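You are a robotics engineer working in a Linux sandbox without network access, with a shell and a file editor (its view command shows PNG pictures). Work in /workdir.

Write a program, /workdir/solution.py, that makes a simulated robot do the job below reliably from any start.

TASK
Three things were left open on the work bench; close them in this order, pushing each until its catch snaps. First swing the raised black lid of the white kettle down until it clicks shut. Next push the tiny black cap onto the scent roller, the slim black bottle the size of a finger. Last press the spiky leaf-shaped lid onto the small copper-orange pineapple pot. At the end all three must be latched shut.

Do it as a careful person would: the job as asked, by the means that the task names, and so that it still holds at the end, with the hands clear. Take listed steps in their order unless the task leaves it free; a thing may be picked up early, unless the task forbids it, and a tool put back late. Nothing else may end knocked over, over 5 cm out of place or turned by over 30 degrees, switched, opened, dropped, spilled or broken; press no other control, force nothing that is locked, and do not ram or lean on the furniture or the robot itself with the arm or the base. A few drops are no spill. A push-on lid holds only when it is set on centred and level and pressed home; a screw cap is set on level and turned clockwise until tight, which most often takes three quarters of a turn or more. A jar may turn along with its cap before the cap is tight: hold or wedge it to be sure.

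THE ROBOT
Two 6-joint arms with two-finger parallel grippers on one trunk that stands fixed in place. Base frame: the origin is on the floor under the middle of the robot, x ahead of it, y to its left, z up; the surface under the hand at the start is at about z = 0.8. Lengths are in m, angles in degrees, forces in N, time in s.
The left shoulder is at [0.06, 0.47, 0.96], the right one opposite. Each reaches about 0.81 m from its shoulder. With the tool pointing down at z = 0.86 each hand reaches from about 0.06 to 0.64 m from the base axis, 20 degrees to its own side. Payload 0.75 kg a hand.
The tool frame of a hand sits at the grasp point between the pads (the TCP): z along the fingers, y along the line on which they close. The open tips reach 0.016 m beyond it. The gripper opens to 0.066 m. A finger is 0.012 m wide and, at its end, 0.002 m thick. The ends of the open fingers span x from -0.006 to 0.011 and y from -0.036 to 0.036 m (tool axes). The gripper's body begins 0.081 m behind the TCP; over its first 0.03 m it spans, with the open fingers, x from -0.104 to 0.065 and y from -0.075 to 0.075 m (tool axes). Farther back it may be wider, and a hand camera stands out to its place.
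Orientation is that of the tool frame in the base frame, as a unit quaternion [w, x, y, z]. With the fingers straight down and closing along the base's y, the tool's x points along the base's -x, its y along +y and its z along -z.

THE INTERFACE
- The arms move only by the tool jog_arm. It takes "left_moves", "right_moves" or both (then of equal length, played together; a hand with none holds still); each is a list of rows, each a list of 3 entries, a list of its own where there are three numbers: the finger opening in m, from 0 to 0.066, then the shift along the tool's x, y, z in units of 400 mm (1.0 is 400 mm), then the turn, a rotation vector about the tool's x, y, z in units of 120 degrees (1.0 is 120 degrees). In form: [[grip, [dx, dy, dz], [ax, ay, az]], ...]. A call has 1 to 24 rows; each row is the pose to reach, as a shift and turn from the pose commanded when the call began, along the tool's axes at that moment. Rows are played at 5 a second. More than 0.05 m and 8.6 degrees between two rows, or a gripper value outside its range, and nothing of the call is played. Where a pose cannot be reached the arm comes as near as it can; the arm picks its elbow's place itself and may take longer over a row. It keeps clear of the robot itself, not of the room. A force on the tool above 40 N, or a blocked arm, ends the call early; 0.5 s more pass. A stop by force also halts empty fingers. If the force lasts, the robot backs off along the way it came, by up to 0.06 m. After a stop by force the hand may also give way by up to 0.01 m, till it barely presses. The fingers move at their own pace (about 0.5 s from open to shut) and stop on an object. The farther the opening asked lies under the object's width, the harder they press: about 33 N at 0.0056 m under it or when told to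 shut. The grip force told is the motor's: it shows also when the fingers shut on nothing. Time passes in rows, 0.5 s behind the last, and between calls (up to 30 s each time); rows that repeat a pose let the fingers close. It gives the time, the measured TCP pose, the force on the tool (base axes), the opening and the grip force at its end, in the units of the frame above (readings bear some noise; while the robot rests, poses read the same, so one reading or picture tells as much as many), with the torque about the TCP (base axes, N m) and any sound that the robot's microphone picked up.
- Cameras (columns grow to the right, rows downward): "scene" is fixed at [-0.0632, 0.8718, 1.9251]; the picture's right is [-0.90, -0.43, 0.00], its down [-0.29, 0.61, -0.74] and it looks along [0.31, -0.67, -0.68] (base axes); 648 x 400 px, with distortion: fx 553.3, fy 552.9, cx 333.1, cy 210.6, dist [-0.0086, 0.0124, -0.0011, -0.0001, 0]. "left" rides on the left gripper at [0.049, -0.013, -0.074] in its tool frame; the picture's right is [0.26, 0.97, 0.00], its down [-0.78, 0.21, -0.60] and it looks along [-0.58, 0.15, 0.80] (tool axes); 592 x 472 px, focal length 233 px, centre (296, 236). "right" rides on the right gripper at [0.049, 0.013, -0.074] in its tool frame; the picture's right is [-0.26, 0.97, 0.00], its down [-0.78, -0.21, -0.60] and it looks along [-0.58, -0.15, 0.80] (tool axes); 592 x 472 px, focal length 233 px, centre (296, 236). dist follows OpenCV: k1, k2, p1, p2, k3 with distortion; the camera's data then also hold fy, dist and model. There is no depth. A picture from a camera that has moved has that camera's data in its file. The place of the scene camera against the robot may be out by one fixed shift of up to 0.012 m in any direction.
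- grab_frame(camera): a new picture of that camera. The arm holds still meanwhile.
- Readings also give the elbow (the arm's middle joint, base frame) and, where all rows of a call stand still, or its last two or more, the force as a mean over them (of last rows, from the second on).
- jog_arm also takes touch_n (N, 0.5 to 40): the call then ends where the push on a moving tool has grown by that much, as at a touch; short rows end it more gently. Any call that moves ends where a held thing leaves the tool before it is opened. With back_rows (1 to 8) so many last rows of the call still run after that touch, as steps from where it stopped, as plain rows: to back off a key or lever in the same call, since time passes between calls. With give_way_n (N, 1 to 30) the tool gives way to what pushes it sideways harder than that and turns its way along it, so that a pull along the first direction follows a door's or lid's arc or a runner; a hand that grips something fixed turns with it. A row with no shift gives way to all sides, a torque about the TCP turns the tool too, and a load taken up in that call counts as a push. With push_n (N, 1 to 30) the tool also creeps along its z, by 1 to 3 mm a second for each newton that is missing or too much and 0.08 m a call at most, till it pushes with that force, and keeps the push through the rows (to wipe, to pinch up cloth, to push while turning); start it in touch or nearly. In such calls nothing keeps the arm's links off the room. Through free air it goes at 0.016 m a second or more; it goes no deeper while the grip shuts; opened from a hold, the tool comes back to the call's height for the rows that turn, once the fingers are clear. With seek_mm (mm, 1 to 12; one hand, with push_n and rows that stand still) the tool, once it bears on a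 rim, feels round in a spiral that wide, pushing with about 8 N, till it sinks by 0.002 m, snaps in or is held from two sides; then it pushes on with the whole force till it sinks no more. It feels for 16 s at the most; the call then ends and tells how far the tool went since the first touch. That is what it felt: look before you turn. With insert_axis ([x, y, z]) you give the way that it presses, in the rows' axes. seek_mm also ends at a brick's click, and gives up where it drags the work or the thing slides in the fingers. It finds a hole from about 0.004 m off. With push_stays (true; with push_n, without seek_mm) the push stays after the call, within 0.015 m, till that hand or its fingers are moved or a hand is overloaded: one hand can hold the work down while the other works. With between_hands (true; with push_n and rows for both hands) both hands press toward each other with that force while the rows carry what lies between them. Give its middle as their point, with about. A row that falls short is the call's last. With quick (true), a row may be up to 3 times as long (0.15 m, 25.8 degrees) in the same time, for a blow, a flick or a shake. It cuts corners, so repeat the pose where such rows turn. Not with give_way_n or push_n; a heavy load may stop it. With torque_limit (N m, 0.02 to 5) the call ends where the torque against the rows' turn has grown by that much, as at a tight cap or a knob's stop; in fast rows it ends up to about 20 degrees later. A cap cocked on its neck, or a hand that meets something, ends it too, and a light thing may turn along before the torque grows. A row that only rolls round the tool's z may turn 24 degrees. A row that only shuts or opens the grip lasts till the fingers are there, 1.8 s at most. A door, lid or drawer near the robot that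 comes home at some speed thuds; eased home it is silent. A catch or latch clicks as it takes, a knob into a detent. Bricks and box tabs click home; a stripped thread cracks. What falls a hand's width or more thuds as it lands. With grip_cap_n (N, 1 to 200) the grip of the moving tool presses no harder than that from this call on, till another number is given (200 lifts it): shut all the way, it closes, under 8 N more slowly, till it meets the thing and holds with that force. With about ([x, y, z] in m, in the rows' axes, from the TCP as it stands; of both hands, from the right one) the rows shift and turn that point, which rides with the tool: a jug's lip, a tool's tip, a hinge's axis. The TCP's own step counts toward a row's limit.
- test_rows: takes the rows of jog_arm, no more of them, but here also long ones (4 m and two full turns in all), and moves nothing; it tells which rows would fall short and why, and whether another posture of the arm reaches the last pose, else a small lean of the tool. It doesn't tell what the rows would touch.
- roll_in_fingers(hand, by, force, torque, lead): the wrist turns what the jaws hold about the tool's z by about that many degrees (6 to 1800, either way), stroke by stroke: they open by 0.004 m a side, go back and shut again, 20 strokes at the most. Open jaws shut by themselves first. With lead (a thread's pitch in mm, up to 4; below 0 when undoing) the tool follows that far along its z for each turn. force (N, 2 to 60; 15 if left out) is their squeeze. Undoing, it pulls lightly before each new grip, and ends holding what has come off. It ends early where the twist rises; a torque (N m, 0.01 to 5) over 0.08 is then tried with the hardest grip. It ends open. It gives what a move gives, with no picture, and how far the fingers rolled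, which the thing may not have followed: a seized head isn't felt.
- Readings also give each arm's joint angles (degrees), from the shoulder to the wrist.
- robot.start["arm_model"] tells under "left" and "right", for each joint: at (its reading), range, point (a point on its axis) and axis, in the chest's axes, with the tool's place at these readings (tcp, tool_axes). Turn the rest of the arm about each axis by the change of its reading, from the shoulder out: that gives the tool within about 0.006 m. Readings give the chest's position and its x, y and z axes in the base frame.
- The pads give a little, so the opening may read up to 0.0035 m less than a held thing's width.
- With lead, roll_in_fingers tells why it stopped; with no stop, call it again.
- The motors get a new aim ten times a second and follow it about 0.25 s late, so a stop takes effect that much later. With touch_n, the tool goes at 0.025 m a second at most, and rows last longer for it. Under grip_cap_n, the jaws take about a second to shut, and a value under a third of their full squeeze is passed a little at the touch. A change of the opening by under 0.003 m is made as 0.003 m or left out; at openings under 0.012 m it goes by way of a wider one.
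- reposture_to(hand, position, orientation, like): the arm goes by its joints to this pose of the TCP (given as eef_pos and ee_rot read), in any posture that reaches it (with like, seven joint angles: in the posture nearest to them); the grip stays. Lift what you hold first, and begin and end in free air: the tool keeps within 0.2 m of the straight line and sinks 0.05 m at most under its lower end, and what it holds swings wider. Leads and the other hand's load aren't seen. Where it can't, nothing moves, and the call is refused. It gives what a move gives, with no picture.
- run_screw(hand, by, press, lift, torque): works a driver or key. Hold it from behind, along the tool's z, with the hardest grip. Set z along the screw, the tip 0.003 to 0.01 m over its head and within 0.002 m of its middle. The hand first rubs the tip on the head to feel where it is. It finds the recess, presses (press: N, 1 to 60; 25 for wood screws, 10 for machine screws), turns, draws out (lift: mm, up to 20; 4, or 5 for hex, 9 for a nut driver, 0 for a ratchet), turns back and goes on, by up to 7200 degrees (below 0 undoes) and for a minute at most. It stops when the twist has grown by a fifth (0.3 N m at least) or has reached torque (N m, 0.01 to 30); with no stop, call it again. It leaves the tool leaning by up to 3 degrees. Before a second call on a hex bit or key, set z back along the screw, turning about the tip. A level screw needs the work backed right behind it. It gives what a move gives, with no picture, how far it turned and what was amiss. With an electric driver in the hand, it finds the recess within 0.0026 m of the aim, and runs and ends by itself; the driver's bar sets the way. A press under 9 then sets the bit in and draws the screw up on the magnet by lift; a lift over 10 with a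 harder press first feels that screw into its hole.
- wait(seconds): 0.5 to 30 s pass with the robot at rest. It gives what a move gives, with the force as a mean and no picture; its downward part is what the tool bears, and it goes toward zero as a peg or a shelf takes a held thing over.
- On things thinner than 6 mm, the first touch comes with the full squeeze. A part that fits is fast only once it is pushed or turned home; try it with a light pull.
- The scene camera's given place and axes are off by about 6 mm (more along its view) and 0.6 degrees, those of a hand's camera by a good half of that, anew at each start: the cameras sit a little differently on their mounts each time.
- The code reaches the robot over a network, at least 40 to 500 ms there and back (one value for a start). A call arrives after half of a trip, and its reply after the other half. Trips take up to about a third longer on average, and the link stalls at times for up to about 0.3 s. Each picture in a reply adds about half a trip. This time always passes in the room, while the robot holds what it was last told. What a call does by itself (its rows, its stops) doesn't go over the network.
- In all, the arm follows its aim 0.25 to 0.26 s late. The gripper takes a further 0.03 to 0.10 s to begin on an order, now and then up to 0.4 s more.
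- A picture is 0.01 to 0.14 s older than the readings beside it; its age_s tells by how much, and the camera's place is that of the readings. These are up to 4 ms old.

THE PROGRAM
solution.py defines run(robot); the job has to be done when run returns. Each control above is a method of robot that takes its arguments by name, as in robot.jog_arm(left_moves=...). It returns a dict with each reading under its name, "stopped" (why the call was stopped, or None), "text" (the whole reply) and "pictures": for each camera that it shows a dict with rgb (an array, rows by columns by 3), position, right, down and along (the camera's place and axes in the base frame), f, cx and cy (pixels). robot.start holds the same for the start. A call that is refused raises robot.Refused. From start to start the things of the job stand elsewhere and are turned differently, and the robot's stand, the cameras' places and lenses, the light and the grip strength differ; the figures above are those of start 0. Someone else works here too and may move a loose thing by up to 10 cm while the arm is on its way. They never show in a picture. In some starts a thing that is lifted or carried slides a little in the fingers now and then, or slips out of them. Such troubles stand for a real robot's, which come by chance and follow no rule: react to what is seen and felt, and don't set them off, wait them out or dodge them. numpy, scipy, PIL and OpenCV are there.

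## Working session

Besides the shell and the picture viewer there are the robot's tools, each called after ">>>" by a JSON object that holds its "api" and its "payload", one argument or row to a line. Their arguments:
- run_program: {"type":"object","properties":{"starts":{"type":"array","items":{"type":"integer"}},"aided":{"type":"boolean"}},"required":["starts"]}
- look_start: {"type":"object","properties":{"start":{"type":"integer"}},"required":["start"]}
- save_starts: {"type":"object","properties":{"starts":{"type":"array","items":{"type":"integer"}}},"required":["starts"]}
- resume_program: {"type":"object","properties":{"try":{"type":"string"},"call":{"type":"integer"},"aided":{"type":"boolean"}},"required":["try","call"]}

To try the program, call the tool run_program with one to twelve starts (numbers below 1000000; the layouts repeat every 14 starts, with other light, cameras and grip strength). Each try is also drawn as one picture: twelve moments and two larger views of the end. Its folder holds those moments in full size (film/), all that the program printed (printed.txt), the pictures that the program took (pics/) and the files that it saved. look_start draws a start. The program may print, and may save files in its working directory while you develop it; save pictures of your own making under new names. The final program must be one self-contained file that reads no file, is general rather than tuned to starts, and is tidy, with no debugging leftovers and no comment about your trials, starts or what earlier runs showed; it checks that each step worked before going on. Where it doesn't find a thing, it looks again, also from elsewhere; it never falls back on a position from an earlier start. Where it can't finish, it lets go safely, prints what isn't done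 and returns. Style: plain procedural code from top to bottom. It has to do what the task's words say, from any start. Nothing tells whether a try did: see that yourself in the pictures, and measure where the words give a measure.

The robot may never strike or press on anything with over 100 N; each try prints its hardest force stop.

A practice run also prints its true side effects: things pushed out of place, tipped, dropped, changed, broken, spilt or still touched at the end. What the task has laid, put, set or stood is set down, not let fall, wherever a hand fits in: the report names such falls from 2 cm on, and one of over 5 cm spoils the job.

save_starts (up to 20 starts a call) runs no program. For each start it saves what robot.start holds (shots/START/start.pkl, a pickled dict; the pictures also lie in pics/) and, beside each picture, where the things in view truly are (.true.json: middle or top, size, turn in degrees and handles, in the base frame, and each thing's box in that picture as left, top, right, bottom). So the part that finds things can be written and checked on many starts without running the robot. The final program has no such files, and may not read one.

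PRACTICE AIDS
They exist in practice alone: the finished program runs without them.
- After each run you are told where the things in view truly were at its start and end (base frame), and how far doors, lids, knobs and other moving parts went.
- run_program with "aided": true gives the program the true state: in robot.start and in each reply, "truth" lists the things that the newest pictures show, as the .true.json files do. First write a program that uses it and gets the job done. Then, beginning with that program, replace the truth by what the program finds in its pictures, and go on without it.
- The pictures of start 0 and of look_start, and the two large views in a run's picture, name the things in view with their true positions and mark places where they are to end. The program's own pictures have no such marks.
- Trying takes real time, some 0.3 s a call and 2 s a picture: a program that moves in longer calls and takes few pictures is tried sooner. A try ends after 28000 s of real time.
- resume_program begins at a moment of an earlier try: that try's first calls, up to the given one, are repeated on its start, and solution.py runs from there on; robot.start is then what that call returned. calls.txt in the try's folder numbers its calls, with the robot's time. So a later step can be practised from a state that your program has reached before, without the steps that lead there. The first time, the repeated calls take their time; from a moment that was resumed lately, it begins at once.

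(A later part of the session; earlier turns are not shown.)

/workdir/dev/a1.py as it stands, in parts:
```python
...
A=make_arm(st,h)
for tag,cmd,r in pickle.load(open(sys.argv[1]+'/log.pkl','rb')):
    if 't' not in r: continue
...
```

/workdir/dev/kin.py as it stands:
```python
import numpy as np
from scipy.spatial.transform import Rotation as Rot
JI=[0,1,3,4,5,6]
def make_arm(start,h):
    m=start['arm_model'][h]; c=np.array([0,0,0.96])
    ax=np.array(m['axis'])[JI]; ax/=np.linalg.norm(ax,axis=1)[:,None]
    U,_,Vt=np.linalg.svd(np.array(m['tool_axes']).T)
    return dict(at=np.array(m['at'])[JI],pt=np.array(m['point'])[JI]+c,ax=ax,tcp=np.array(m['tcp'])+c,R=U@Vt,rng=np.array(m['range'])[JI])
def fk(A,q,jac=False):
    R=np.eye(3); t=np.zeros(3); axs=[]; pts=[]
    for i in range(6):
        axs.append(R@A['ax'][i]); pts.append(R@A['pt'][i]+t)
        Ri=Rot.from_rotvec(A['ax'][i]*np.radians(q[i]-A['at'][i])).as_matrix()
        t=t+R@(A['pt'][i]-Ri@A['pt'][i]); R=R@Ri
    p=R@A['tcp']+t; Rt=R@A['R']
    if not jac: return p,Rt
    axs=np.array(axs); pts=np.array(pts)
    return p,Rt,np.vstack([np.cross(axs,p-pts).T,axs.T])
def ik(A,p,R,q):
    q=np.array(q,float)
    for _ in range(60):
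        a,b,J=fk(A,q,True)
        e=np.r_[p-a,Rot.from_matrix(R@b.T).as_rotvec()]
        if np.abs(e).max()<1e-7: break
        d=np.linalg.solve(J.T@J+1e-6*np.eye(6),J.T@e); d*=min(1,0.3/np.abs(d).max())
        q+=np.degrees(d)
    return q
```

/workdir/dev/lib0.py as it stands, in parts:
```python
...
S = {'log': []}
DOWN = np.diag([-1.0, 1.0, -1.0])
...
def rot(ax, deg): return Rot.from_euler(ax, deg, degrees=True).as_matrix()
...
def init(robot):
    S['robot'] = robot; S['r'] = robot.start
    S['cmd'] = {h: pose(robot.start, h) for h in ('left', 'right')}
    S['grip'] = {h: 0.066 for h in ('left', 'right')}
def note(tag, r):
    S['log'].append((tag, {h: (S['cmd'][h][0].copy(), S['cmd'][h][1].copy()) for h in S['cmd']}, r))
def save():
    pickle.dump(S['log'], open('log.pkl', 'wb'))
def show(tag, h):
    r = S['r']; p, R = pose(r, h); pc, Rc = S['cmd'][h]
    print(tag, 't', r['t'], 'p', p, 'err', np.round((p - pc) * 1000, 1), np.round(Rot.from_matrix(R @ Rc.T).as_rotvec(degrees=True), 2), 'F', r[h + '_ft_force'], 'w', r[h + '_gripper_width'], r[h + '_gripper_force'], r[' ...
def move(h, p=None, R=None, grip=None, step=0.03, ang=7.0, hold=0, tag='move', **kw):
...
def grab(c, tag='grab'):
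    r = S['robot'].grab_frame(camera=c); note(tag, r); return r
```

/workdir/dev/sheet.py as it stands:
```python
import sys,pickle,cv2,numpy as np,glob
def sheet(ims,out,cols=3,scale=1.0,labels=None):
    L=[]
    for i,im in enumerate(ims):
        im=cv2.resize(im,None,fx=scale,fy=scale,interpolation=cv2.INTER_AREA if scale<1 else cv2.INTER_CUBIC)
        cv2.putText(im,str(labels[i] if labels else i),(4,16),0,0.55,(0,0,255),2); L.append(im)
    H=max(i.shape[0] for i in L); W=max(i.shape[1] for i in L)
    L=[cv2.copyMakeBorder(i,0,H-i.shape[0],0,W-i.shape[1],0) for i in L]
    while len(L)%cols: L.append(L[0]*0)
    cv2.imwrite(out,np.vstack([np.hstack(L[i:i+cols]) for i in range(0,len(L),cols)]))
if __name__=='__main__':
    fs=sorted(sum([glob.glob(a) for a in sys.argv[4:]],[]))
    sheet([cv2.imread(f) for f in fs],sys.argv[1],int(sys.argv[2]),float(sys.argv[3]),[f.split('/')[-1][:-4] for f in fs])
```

View /workdir/v/a.png

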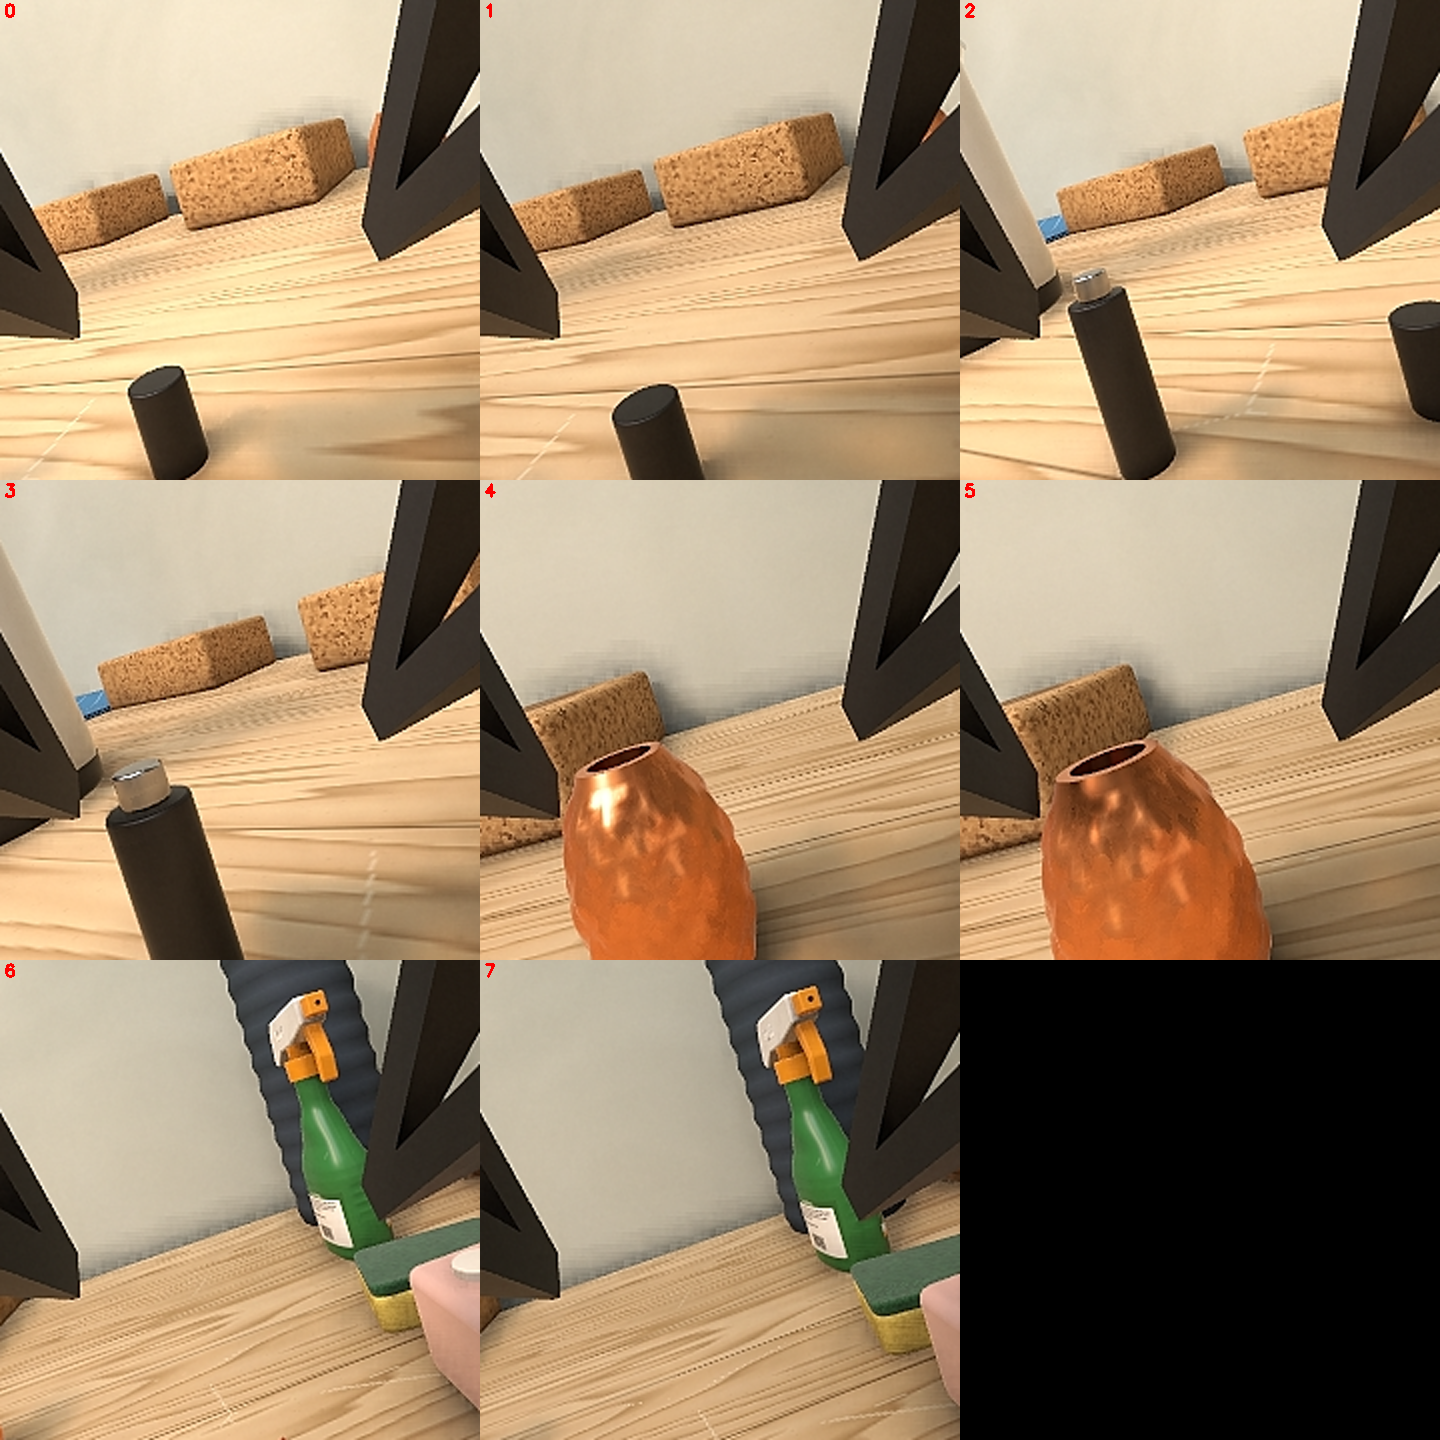

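```bash
cd /workdir; python3 - <<'E'
s=open('dev/lib0.py').read()
s=s.replace("""def note(tag, r):
""","""def note(tag, r):
    r = dict(r); r['pictures'] = {c: {k: v for k, v in p.items() if k != 'rgb'} for c, p in r['pictures'].items()}
""")
s=s.replace("""    S['grip'] = {h: 0.066 for h in ('left', 'right')}
""","""    S['grip'] = {h: 0.066 for h in ('left', 'right')}
    S['arm'] = {h: make_arm(robot.start, h) for h in ('left', 'right')}
    note('start', robot.start)
""")
s+='''
def joints(h): return np.array(S['r'][h + '_joint angles'])[JI]
def sync(h, p, R):
    q = Rot.from_matrix(R).as_quat()
    r = S['robot'].reposture_to(hand=h, position=[float(v) for v in p], orientation=[float(q[3]), float(q[0]), float(q[1]), float(q[2])])
    S['r'] = r; S['cmd'][h] = (np.array(p, float), R); note('sync', r); show('sync', h); return r
def tool(p, tilt, h='right', dyaw=0):
    yaw = np.degrees(np.arctan2(p[1] - (0.47 if h == 'left' else -0.47), p[0] - 0.06))
    return rot('z', yaw + dyaw) @ rot('y', -tilt) @ DOWN
'''
open('dev/lib0.py','w').write(open('dev/kin.py').read()+s)
E
cat > dev/e3.py <<'E'
def run(robot):
    init(robot)
    T = {t['name']: t for t in robot.start['truth']}
    try:
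        h = 'right'
        p = [0.38, -0.22, 1.1]; r = sync(h, p, tool(p, 0)); print(r['text'][-600:]); grab(h, 'survey')
        for p in ([0.33, -0.15, 1.0], [0.45, -0.2, 1.0], [0.45, -0.32, 1.0], [0.36, -0.34, 1.0]):
            move(h, p, tool(p, 0)); grab(h, 'survey')
        c = np.array(T['pineapple lid']['centre']); R = tool(c, 22); u = tool(c, 90)[:, 2]; c[2] = 0; up = np.array([0, 0, 1.])
        for d, z in ((-0.04, 0.9), (-0.045, 0.85), (-0.045, 0.825), (-0.02, 0.825), (0, 0.83), (0, 0.9)):
            move(h, c + u * d + up * z, R); grab(h, 'lid')
        p = [0.45, -0.2, 0.93]; move(h, p, tool(p, 25)); grab(h, 'x')
        p = [0.45, -0.2, 0.90]; move(h, p, tool(p, 25)); grab(h, 'x')
        A = S['arm'][h]
        q0 = ik(A, *S['cmd'][h], joints(h))
        for j, st in ((0, 0.15), (1, 0.35), (2, 0.35), (3, 0.3), (4, 0.35), (5, 0.3)):
            for k in list(range(1, 6)) + list(range(4, -10, -1)) + list(range(-8, 1)):
                q = q0.copy(); q[j] += k * st
                move(h, *fk(A, q), tag=f'j{j}')
                if k % 2: grab(h, f'j{j}')
    finally:
        save()
    print('.' * 2000)
E
cat dev/lib0.py dev/e3.py > solution.py
```

```text
(no output)
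```

>>> {"api": "run_program", "payload": {
  "starts": [13],
  "aided": true
}}

```text
start 13: the program ran to its end; ended at 302 s after 278 calls; force stops 0; side effects: none; picture: runs/004_start13/film.png
truly, at the start (base frame, m): kettle lid middle [0.397, 0.129, 1.056], turned to 81.9 degrees (shut 0.0, open 82.0); scent roller middle [0.372, -0.107, 0.824], turned 99.0 degrees; pineapple pot middle [0.604, -0.221, 0.833], turned 109.0 degrees; roller cap middle [0.4, -0.17, 0.81], turned 0.0 degrees; kettle switch middle [0.395, 0.227, 0.822], turned to -0.0 degrees (shut 0.0, open 14.0); pineapple lid middle [0.47, -0.39, 0.823], turned 0.0 degrees
truly, at the end (base frame, m): kettle lid middle [0.397, 0.129, 1.056], turned to 81.9 degrees (shut 0.0, open 82.0); scent roller middle [0.372, -0.107, 0.824], turned 99.0 degrees; pineapple pot middle [0.604, -0.221, 0.833], turned 109.0 degrees; roller cap middle [0.4, -0.17, 0.81], turned 0.0 degrees; pineapple lid middle [0.47, -0.39, 0.823], turned 0.0 degrees; kettle middle [0.419, 0.13, 0.898], turned -180.0 degrees; hold timer middle [0.525, -0.545, 0.829], turned -90.0 degrees; kettle switch middle [0.395, 0.227, 0.822], turned to -0.0 degrees (shut 0.0, open 14.0); yoga block middle [0.85, -0.05, 0.838], turned 0.0 degrees
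truly, parts that move: kettle lid turns from 0 (shut) to 82 (open) degrees: 81.9 at the start, 81.9 to 81.9 on the way, 81.9 at the end; kettle switch turns from 0 (shut) to 14 (open) degrees: -0 at the start, -0 to -0 on the way, -0 at the end; add key slides from 0 (shut) to 2 (open) mm: -0 at the start, -0 to -0 on the way, -0 at the end; start key slides from 0 (shut) to 2 (open) mm: -0 at the start, -0 to -0 on the way, -0 at the end; clear key slides from 0 (shut) to 2 (open) mm: -0 at the start, -0 to -0 on the way, -0 at the end; mat spray trigger turns from 0 (shut) to 20 (open) degrees: -0 at the start, -0 to -0 on the way, -0 at the end
5 t 295.9 p [ 0.4462 -0.2018  0.8895] err [ -3.8  -1.8 -10.5] [-0.8   1.06  0.49] F [-2.5, -0.4, 0.2] w 0.066 0.1 None None
j5 t 298.0 p [ 0.4468 -0.2019  0.8896] err [ -3.2  -1.9 -10.4] [-0.54  1.06  0.06] F [2.9, 1.3, 1.0] w 0.066 0.0 None None
j5 t 299.2 p [ 0.4466 -0.2027  0.8895] err [ -3.4  -2.7 -10.5] [-0.89  1.15  0.19] F [-5.1, -2.8, -1.9] w 0.066 0.1 None None
j5 t 301.2 p [ 0.4464 -0.2029  0.8895] err [ -3.6  -2.9 -10.5] [-1.03  1.18  0.47] F [-6.9, -5.3, -3.6] w 0.066 0.1 None None
............................................................................................................................................................................................................................................................................................................................................................................................................................................................................................................................................................................................................................................................................................................................................................................................................................................................................................................................................................................................................................................................................................................................................................................................................................................................................................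....................................................................................................................................................................................................................................................................................................................................................................................................................................................................................................................................................................................................................................................................................................................................................................................
```

```bash
cd /workdir; cat > dev/load.py <<'E'
import sys,pickle,glob,cv2,os; sys.path.insert(0,'/workdir/dev')
from kin import *
from sheet import sheet
np.set_printoptions(precision=2,suppress=True,linewidth=200)
def quat(q): return Rot.from_quat([q[1], q[2], q[3], q[0]]).as_matrix()
def rundir(n): return sorted(glob.glob(f'/workdir/runs/{int(n):03d}_*'))[0]
def load(n):
    d=rundir(n); L=pickle.load(open(d+'/log.pkl','rb'))
    fs={c:sorted(glob.glob(d+f'/pics/*_{c}.png'),key=lambda f:int(os.path.basename(f).split('_')[0])) for c in('left','right','scene')}
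    for e in L:
        for c,p in e[-1]['pictures'].items():
            p['file']=fs[c].pop(0) if fs[c] else None
    return L
def rgb(p): return cv2.imread(p['file'])[:,:,::-1].copy()
def plot(series,out,cols=3,W=420,H=300):
    ims=[]
    C=[(200,0,0),(0,140,0),(0,0,220),(0,160,200),(180,0,180),(90,90,90)]
    for title,*curves in series:
        im=np.full((H,W,3),255,np.uint8)
        X=np.concatenate([c[0] for c in curves]);Y=np.concatenate([c[1] for c in curves])
        x0,x1,y0,y1=X.min(),X.max()+1e-9,Y.min(),Y.max()+1e-9
        f=lambda x,y:(int(45+(x-x0)/(x1-x0)*(W-55)),int(H-22-(y-y0)/(y1-y0)*(H-45)))
        for k in range(5):
            y=y0+(y1-y0)*k/4; cv2.line(im,f(x0,y),f(x1,y),(225,225,225)); cv2.putText(im,f'{y:.4g}',(0,f(x0,y)[1]+3),0,0.35,(0,0,0))
            x=x0+(x1-x0)*k/4; cv2.line(im,f(x,y0),f(x,y1),(225,225,225)); cv2.putText(im,f'{x:.4g}',(f(x,y0)[0]-25,H-6),0,0.35,(0,0,0))
        for c,col in zip(curves,C*5):
            P=[f(x,y) for x,y in zip(c[0],c[1])]
            if len(c)<3: cv2.polylines(im,[np.array(P)],False,col,1,cv2.LINE_AA)
            for p in P: cv2.circle(im,p,2,col,-1)
        ims.append(im)
    sheet(ims,out,cols,1,[s[0] for s in series])
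E
python3 - <<'E'
import sys; sys.path.insert(0,'dev')
from load import *
L=load(4); h='right'; A=make_arm(L[0][2],h)
print(len(glob.glob(rundir(4)+'/pics/*right.png')), sum('right' in r['pictures'] for _,_,r in L))
sheet([rgb(r['pictures'][h])[60:300,176:416,::-1][::-1,::-1].copy() for t,c,r in L if t=='lid'],'v/a.png',3,2)
D=[(t,ik(A,*c[h],np.array(r[h+'_joint angles'])[JI]),np.array(r[h+'_joint angles'])[JI],r['t']) for t,c,r in L if t[0]=='j' and 't' in r]
qc=np.array([d[1] for d in D]);q=np.array([d[2] for d in D]);n=np.arange(len(D))
plot([(f'j{j}',(n,qc[:,j]),(n,q[:,j])) for j in range(6)],'v/b.png',2,750,280)
print(np.diff([d[3] for d in D])[:60])
E
grep -n -A14 "^sync" runs/004_start13/printed.txt | cut -c1-200
```

```text
98 98
[2.  1.2 2.  1.2 2.  1.2 1.9 1.2 1.9 1.2 2.  1.2 2.  1.2 2.  1.2 2.  1.2 1.9 1.2 2.  1.2 2.  1.2 2.  1.2 2.  1.2 2.  1.2 2.  1.2 2.  1.2 2.  1.2 2.1 1.2 1.9 1.2 2.1 1.4 1.9 1.2 2.1 1.2 2.  1.3 1.9
 1.3 2.  1.3 2.  1.2 2.  1.2 2.1 1.2 2.1 1.2]
1:sync t 1.7 p [ 0.3789 -0.2194  1.0997] err [-1.1  0.6 -0.3] [-0.37  0.36 -0.08] F [1.8, 2.1, 5.6] w 0.066 0.2 None None
2- [2.2, 1.2, 3.2]
3-left_torque: [-0.09, 0.04, -0.03]
4-left_gripper_width: 0.066
5-left_gripper_force: 0.1
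6-left_joint angles: [-0.1, -19.2, 0.0, 90.8, 0.0, 108.9, -0.2]
7-left_elbow: [0.017, 0.47, 1.2631]
8-right_eef_pos: [0.3789, -0.2194, 1.0997]
9-right_ee_rot: [-0.004, -0.325, 0.946, -0.002]
10-right_ft_force: [1.8, 2.1, 5.6]
11-right_torque: [-0.21, 0.31, -0.06]
12-right_gripper_width: 0.066
13-right_gripper_force: 0.2
14-right_joint angles: [38.2, 10.4, 0.0, 69.1, -0.1, 101.1, 0.2]
15-right_elbow: [0.1479, -0.4, 1.2437]
```

View /workdir/v/a.png

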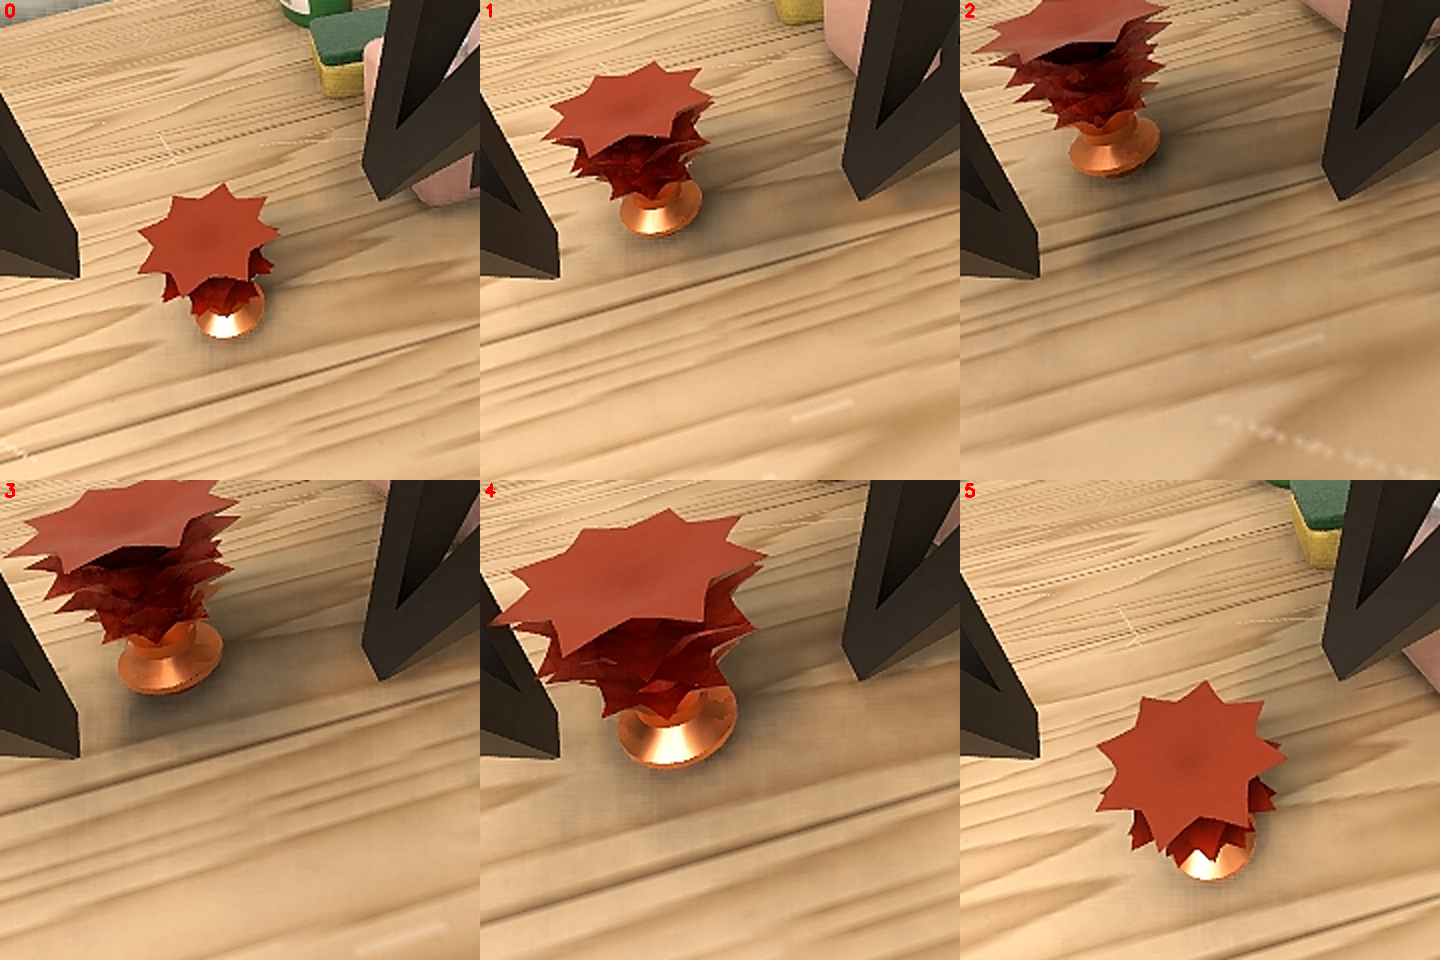

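View /workdir/v/b.png

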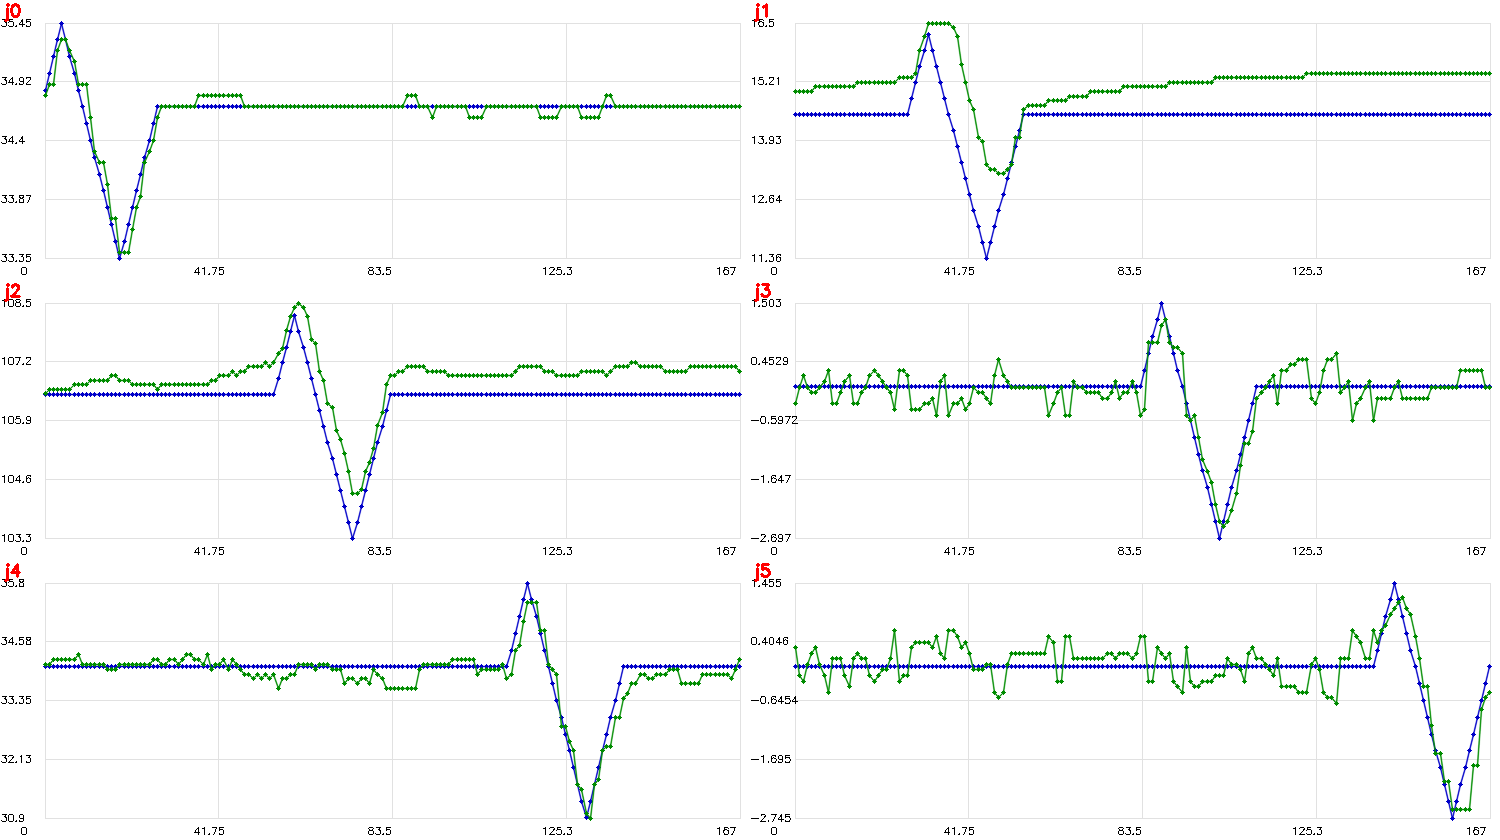

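```bash
cd /workdir; cat > dev/e4.py <<'E'
def run(robot):
    init(robot)
    try:
        h = 'right'
        p = [0.45, -0.2, 0.96]; sync(h, p, tool(p, 20))
        p = np.array([0.45, -0.2, 0.92]); R = tool(p, 20); move(h, p, R)
        for k in range(8):
            S['r'] = robot.wait(seconds=0.5); note('wait', S['r']); show('wait', h)
        for k in range(14): move(h, p, R, tag='zero')
        for k in range(14): move(h, p, R, hold=5, tag='zero5')
        for k in range(14): move(h, p + [0, 0, 0.0001 * (k % 2)], R, tag='tiny')
        for k in range(14): move(h, p + [0, 0, -0.001 * (k + 1)], R, tag='down1')
        p = p + [0, 0, -0.014]
        for k in range(14): move(h, p + [0, 0, -0.001 * (k + 1)], R, hold=4, tag='down1h')
        p = p + [0, 0, -0.014]
        for k in range(14): sync(h, p + [0, 0, -0.001 * (k + 1)], R)
    finally:
        save()
E
cat dev/lib0.py dev/e4.py > solution.py
```

```text
(no output)
```

>>> {"api": "run_program", "payload": {
  "starts": [13],
  "aided": true
}}

```text
start 13: the program ran to its end; ended at 144 s after 94 calls; force stops 0; side effects: none; picture: runs/005_start13/film.png
truly, at the start (base frame, m): kettle lid middle [0.397, 0.129, 1.056], turned to 81.9 degrees (shut 0.0, open 82.0); scent roller middle [0.372, -0.107, 0.824], turned 99.0 degrees; pineapple pot middle [0.604, -0.221, 0.833], turned 109.0 degrees; roller cap middle [0.4, -0.17, 0.81], turned 0.0 degrees; kettle switch middle [0.395, 0.227, 0.822], turned to -0.0 degrees (shut 0.0, open 14.0); pineapple lid middle [0.47, -0.39, 0.823], turned 0.0 degrees
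truly, at the end (base frame, m): kettle lid middle [0.397, 0.129, 1.056], turned to 81.9 degrees (shut 0.0, open 82.0); scent roller middle [0.372, -0.107, 0.824], turned 99.0 degrees; pineapple pot middle [0.604, -0.221, 0.833], turned 109.0 degrees; roller cap middle [0.4, -0.17, 0.81], turned 0.0 degrees; pineapple lid middle [0.47, -0.39, 0.823], turned 0.0 degrees; kettle middle [0.419, 0.13, 0.898], turned -180.0 degrees; hold timer middle [0.525, -0.545, 0.829], turned -90.0 degrees; kettle switch middle [0.395, 0.227, 0.822], turned to -0.0 degrees (shut 0.0, open 14.0); yoga block middle [0.85, -0.05, 0.838], turned 0.0 degrees
truly, parts that move: kettle lid turns from 0 (shut) to 82 (open) degrees: 81.9 at the start, 81.9 to 81.9 on the way, 81.9 at the end; kettle switch turns from 0 (shut) to 14 (open) degrees: -0 at the start, -0 to -0 on the way, -0 at the end; mat spray trigger turns from 0 (shut) to 20 (open) degrees: -0 at the start, -0 to -0 on the way, -0 at the end
 -0.6, 5.4] w 0.066 0.1 None None
down1h t 116.5 p [ 0.4492 -0.2001  0.8956] err [-0.8 -0.1 -1.4] [-0.4   0.44  0.25] F [1.3, 0.8, 4.5] w 0.066 0.0 None None
down1h t 118.5 p [ 0.4488 -0.2003  0.8945] err [-1.2 -0.3 -1.5] [-0.43  0.55  0.26] F [0.2, -0.5, 5.0] w 0.066 0.1 None None
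down1h t 120.5 p [ 0.449  -0.2005  0.8931] err [-1.  -0.5 -1.9] [-0.4   0.44  0.25] F [2.1, 0.8, 5.5] w 0.066 0.1 None None
down1h t 122.6 p [ 0.4485 -0.2005  0.8918] err [-1.5 -0.5 -2.2] [-0.43  0.55  0.26] F [-2.3, -1.2, 4.2] w 0.066 0.1 None None
down1h t 124.6 p [ 0.4485 -0.2005  0.8914] err [-1.5 -0.5 -1.6] [-0.43  0.55  0.26] F [0.2, -0.3, 4.4] w 0.066 0.1 None None
down1h t 126.6 p [ 0.4485 -0.2003  0.8908] err [-1.5 -0.3 -1.2] [-0.43  0.55  0.26] F [0.4, -0.4, 4.8] w 0.066 0.0 None None
sync t 127.9 p [ 0.4487 -0.2004  0.889 ] err [-1.3 -0.4 -2. ] [-0.4   0.44  0.25] F [1.0, 1.2, 6.0] w 0.066 0.1 None None
sync t 129.2 p [ 0.4486 -0.2005  0.8885] err [-1.4 -0.5 -1.5] [-0.4   0.44  0.25] F [1.1, 1.7, 5.1] w 0.066 0.1 None None
sync t 130.5 p [ 0.4488 -0.2006  0.8864] err [-1.2 -0.6 -2.6] [-0.43  0.55  0.26] F [-0.7, 0.2, 5.3] w 0.066 0.1 None None
sync t 131.7 p [ 0.4488 -0.2006  0.8859] err [-1.2 -0.6 -2.1] [-0.4   0.44  0.25] F [2.9, 2.0, 4.6] w 0.066 0.2 None None
sync t 132.9 p [ 0.4486 -0.2009  0.8844] err [-1.4 -0.9 -2.6] [-0.43  0.55  0.26] F [-0.3, 0.1, 4.5] w 0.066 0.0 None None
sync t 134.1 p [ 0.4489 -0.2006  0.8832] err [-1.1 -0.6 -2.8] [-0.43  0.55  0.26] F [0.5, 0.2, 5.3] w 0.066 0.0 None None
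sync t 135.3 p [ 0.4488 -0.2008  0.8824] err [-1.2 -0.8 -2.6] [-0.4   0.44  0.25] F [1.8, 1.2, 6.7] w 0.066 0.0 None None
sync t 136.5 p [ 0.4486 -0.2008  0.8809] err [-1.4 -0.8 -3.1] [-0.47  0.67  0.23] F [-0.2, -0.4, 5.3] w 0.066 0.2 None None
sync t 137.7 p [ 0.449  -0.2007  0.8801] err [-1.  -0.7 -2.9] [-0.43  0.55  0.26] F [-0.5, 0.1, 5.4] w 0.066 0.1 None None
sync t 138.9 p [ 0.4489 -0.2008  0.8796] err [-1.1 -0.8 -2.4] [-0.43  0.55  0.26] F [-0.3, -0.1, 5.4] w 0.066 0.0 None None
sync t 140.1 p [ 0.4489 -0.2007  0.879 ] err [-1.1 -0.7 -2. ] [-0.4   0.44  0.25] F [1.9, 1.3, 5.9] w 0.066 0.0 None None
sync t 141.3 p [ 0.4487 -0.2011  0.8774] err [-1.3 -1.1 -2.6] [-0.47  0.67  0.23] F [-0.1, -0.3, 5.2] w 0.066 0.1 None None
sync t 142.6 p [ 0.449  -0.2008  0.8765] err [-1.  -0.8 -2.5] [-0.4   0.44  0.25] F [1.7, 2.0, 5.6] w 0.066 0.0 None None
sync t 143.8 p [ 0.4487 -0.201   0.8758] err [-1.3 -1.  -2.2] [-0.38  0.46  0.11] F [2.0, 1.2, 6.8] w 0.066 0.1 None None
```

```bash
cd /workdir; python3 - <<'E'
import sys; sys.path.insert(0,'dev')
from load import *
L=load(5); h='right'; A=make_arm(L[0][2],h)
D=[]
Rz=Rot.from_euler('z',34.7,degrees=True).as_matrix()
for t,c,r in L[2:]:
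    q=np.array(r[h+'_joint angles'])[JI]; p,R,J=fk(A,q,True)
    D.append(np.r_[(np.array(r[h+'_eef_pos'])-c[h][0])@Rz*1000,np.array(r[h+'_ft_force'])@Rz,np.array(r[h+'_torque'])@Rz,q-ik(A,*c[h],q)])
D=np.array(D);n=np.arange(len(D))
plot([('err mm',*[(n,D[:,j]) for j in range(3)]),('F',*[(n,D[:,j]) for j in range(3,6)]),('T',*[(n,D[:,j]) for j in range(6,9)]),('q',*[(n,D[:,j]) for j in range(9,15)])],'v/b.png',2,750,380)
E
```

```text
(no output)
```

View /workdir/v/b.png

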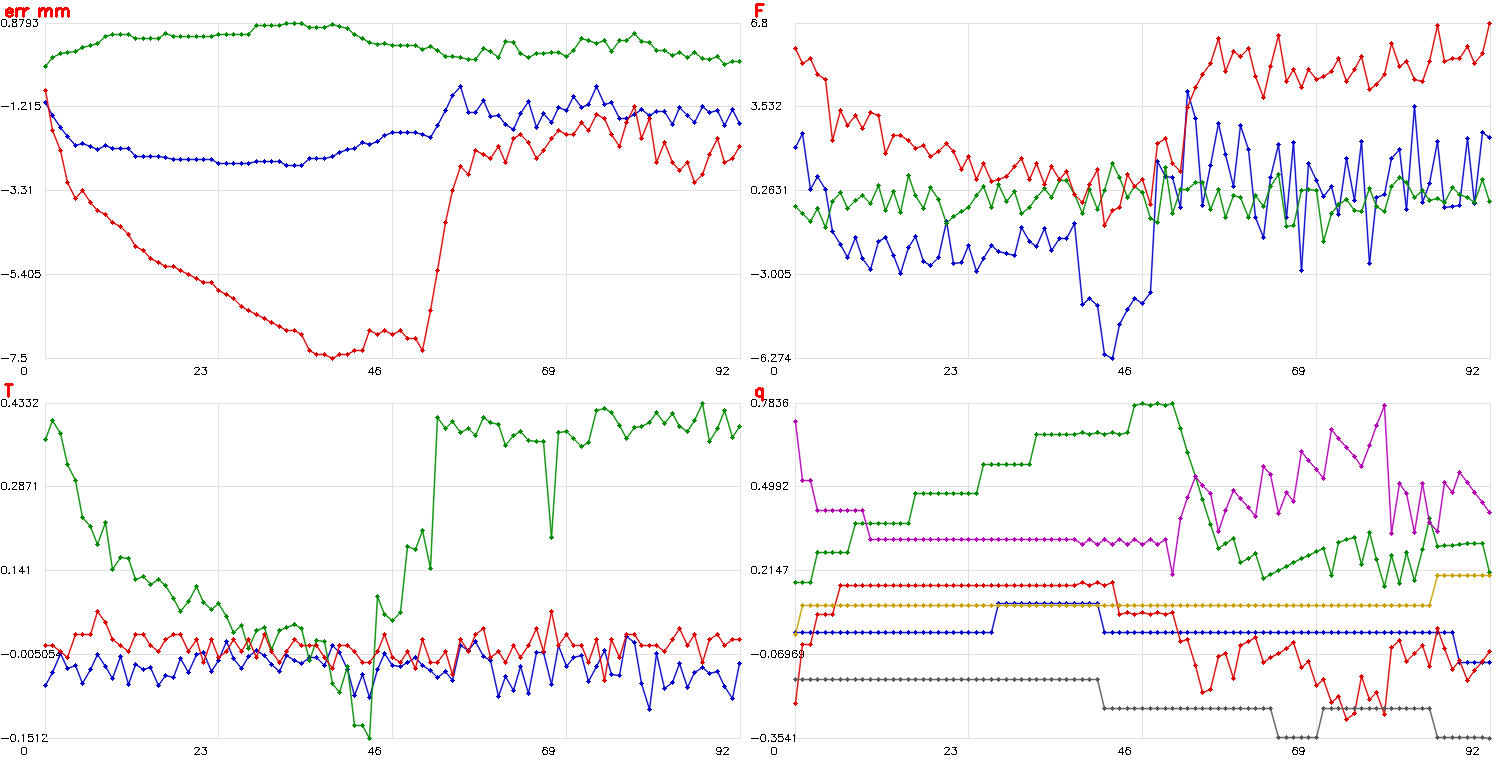

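```bash
cd /workdir; cat > dev/e4.py <<'E'
def run(robot):
    init(robot)
    try:
        h = 'right'; A = S['arm'][h]
        p = [0.45, -0.2, 0.96]; sync(h, p, tool(p, 20))
        p = np.array([0.45, -0.2, 0.92]); R = tool(p, 20); move(h, p, R)
        lat = R[:, 1]; u = tool(p, 90)[:, 2]
        ks = list(range(1, 6)) + list(range(4, -6, -1)) + list(range(-4, 1))
        for k in ks: move(h, p + lat * 0.001 * k, R, tag='lat')
        q0 = ik(A, p, R, joints(h))
        for k in ks: move(h, *fk(A, q0 + [0.12 * k, 0, 0, 0, 0, 0]), tag='j0')
        for k in ks: sync(h, *fk(A, q0 + [0.12 * k, 0, 0, 0, 0, 0]))
        for k in ks: move(h, p + u * 0.001 * k, R, tag='rad')
        for k in ks: sync(h, p + u * 0.001 * k, R)
    finally:
        save()
    print('.' * 1500)
E
sed -i 's/^def show(tag, h):/def show(tag, h):\n    if S.get("quiet"): return/' dev/lib0.py
sed -i "s/    print('.' \* 1500)//; s/    init(robot)/    init(robot); S['quiet'] = 1/" dev/e4.py
cat dev/lib0.py dev/e4.py > solution.py
```

```text
(no output)
```

>>> {"api": "run_program", "payload": {
  "starts": [13],
  "aided": true
}}

```text
start 13: the program ran to its end; ended at 126 s after 102 calls; force stops 0; side effects: none; picture: runs/006_start13/film.png
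truly, at the start (base frame, m): kettle lid middle [0.397, 0.129, 1.056], turned to 81.9 degrees (shut 0.0, open 82.0); scent roller middle [0.372, -0.107, 0.824], turned 99.0 degrees; pineapple pot middle [0.604, -0.221, 0.833], turned 109.0 degrees; roller cap middle [0.4, -0.17, 0.81], turned 0.0 degrees; kettle switch middle [0.395, 0.227, 0.822], turned to -0.0 degrees (shut 0.0, open 14.0); pineapple lid middle [0.47, -0.39, 0.823], turned 0.0 degrees
truly, at the end (base frame, m): kettle lid middle [0.397, 0.129, 1.056], turned to 81.9 degrees (shut 0.0, open 82.0); scent roller middle [0.372, -0.107, 0.824], turned 99.0 degrees; pineapple pot middle [0.604, -0.221, 0.833], turned 109.0 degrees; roller cap middle [0.4, -0.17, 0.81], turned 0.0 degrees; pineapple lid middle [0.47, -0.39, 0.823], turned 0.0 degrees; kettle middle [0.419, 0.13, 0.898], turned -180.0 degrees; hold timer middle [0.525, -0.545, 0.829], turned -90.0 degrees; kettle switch middle [0.395, 0.227, 0.822], turned to -0.0 degrees (shut 0.0, open 14.0); yoga block middle [0.85, -0.05, 0.838], turned 0.0 degrees
truly, parts that move: kettle lid turns from 0 (shut) to 82 (open) degrees: 81.9 at the start, 81.9 to 81.9 on the way, 81.9 at the end; kettle switch turns from 0 (shut) to 14 (open) degrees: -0 at the start, -0 to -0 on the way, -0 at the end; mat spray trigger turns from 0 (shut) to 20 (open) degrees: -0 at the start, -0 to -0 on the way, -0 at the end
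```

```bash
cd /workdir; cat > dev/a2.py <<'E'
import sys; sys.path.insert(0,'dev')
from load import *
L=load(sys.argv[1]); h='right'; A=make_arm(L[0][2],h)
D=[]
Rz=Rot.from_euler('z',34.7,degrees=True).as_matrix()
for t,c,r in L[2:]:
    if 't' not in r: continue
    q=np.array(r[h+'_joint angles'])[JI]; p,R,J=fk(A,q,True)
    D.append(np.r_[(np.array(r[h+'_eef_pos'])-c[h][0])@Rz*1000,np.array(r[h+'_ft_force'])@Rz,np.array(r[h+'_torque'])@Rz,q-ik(A,*c[h],q)])
D=np.array(D);n=np.arange(len(D))
plot([('err mm',*[(n,D[:,j]) for j in range(3)]),('F',*[(n,D[:,j]) for j in range(3,6)]),('T',*[(n,D[:,j]) for j in range(6,9)]),('q',*[(n,D[:,j]) for j in range(9,15)])],'v/b.png',2,700,300)
E
python3 dev/a2.py 6
```

```text
(no output)
```

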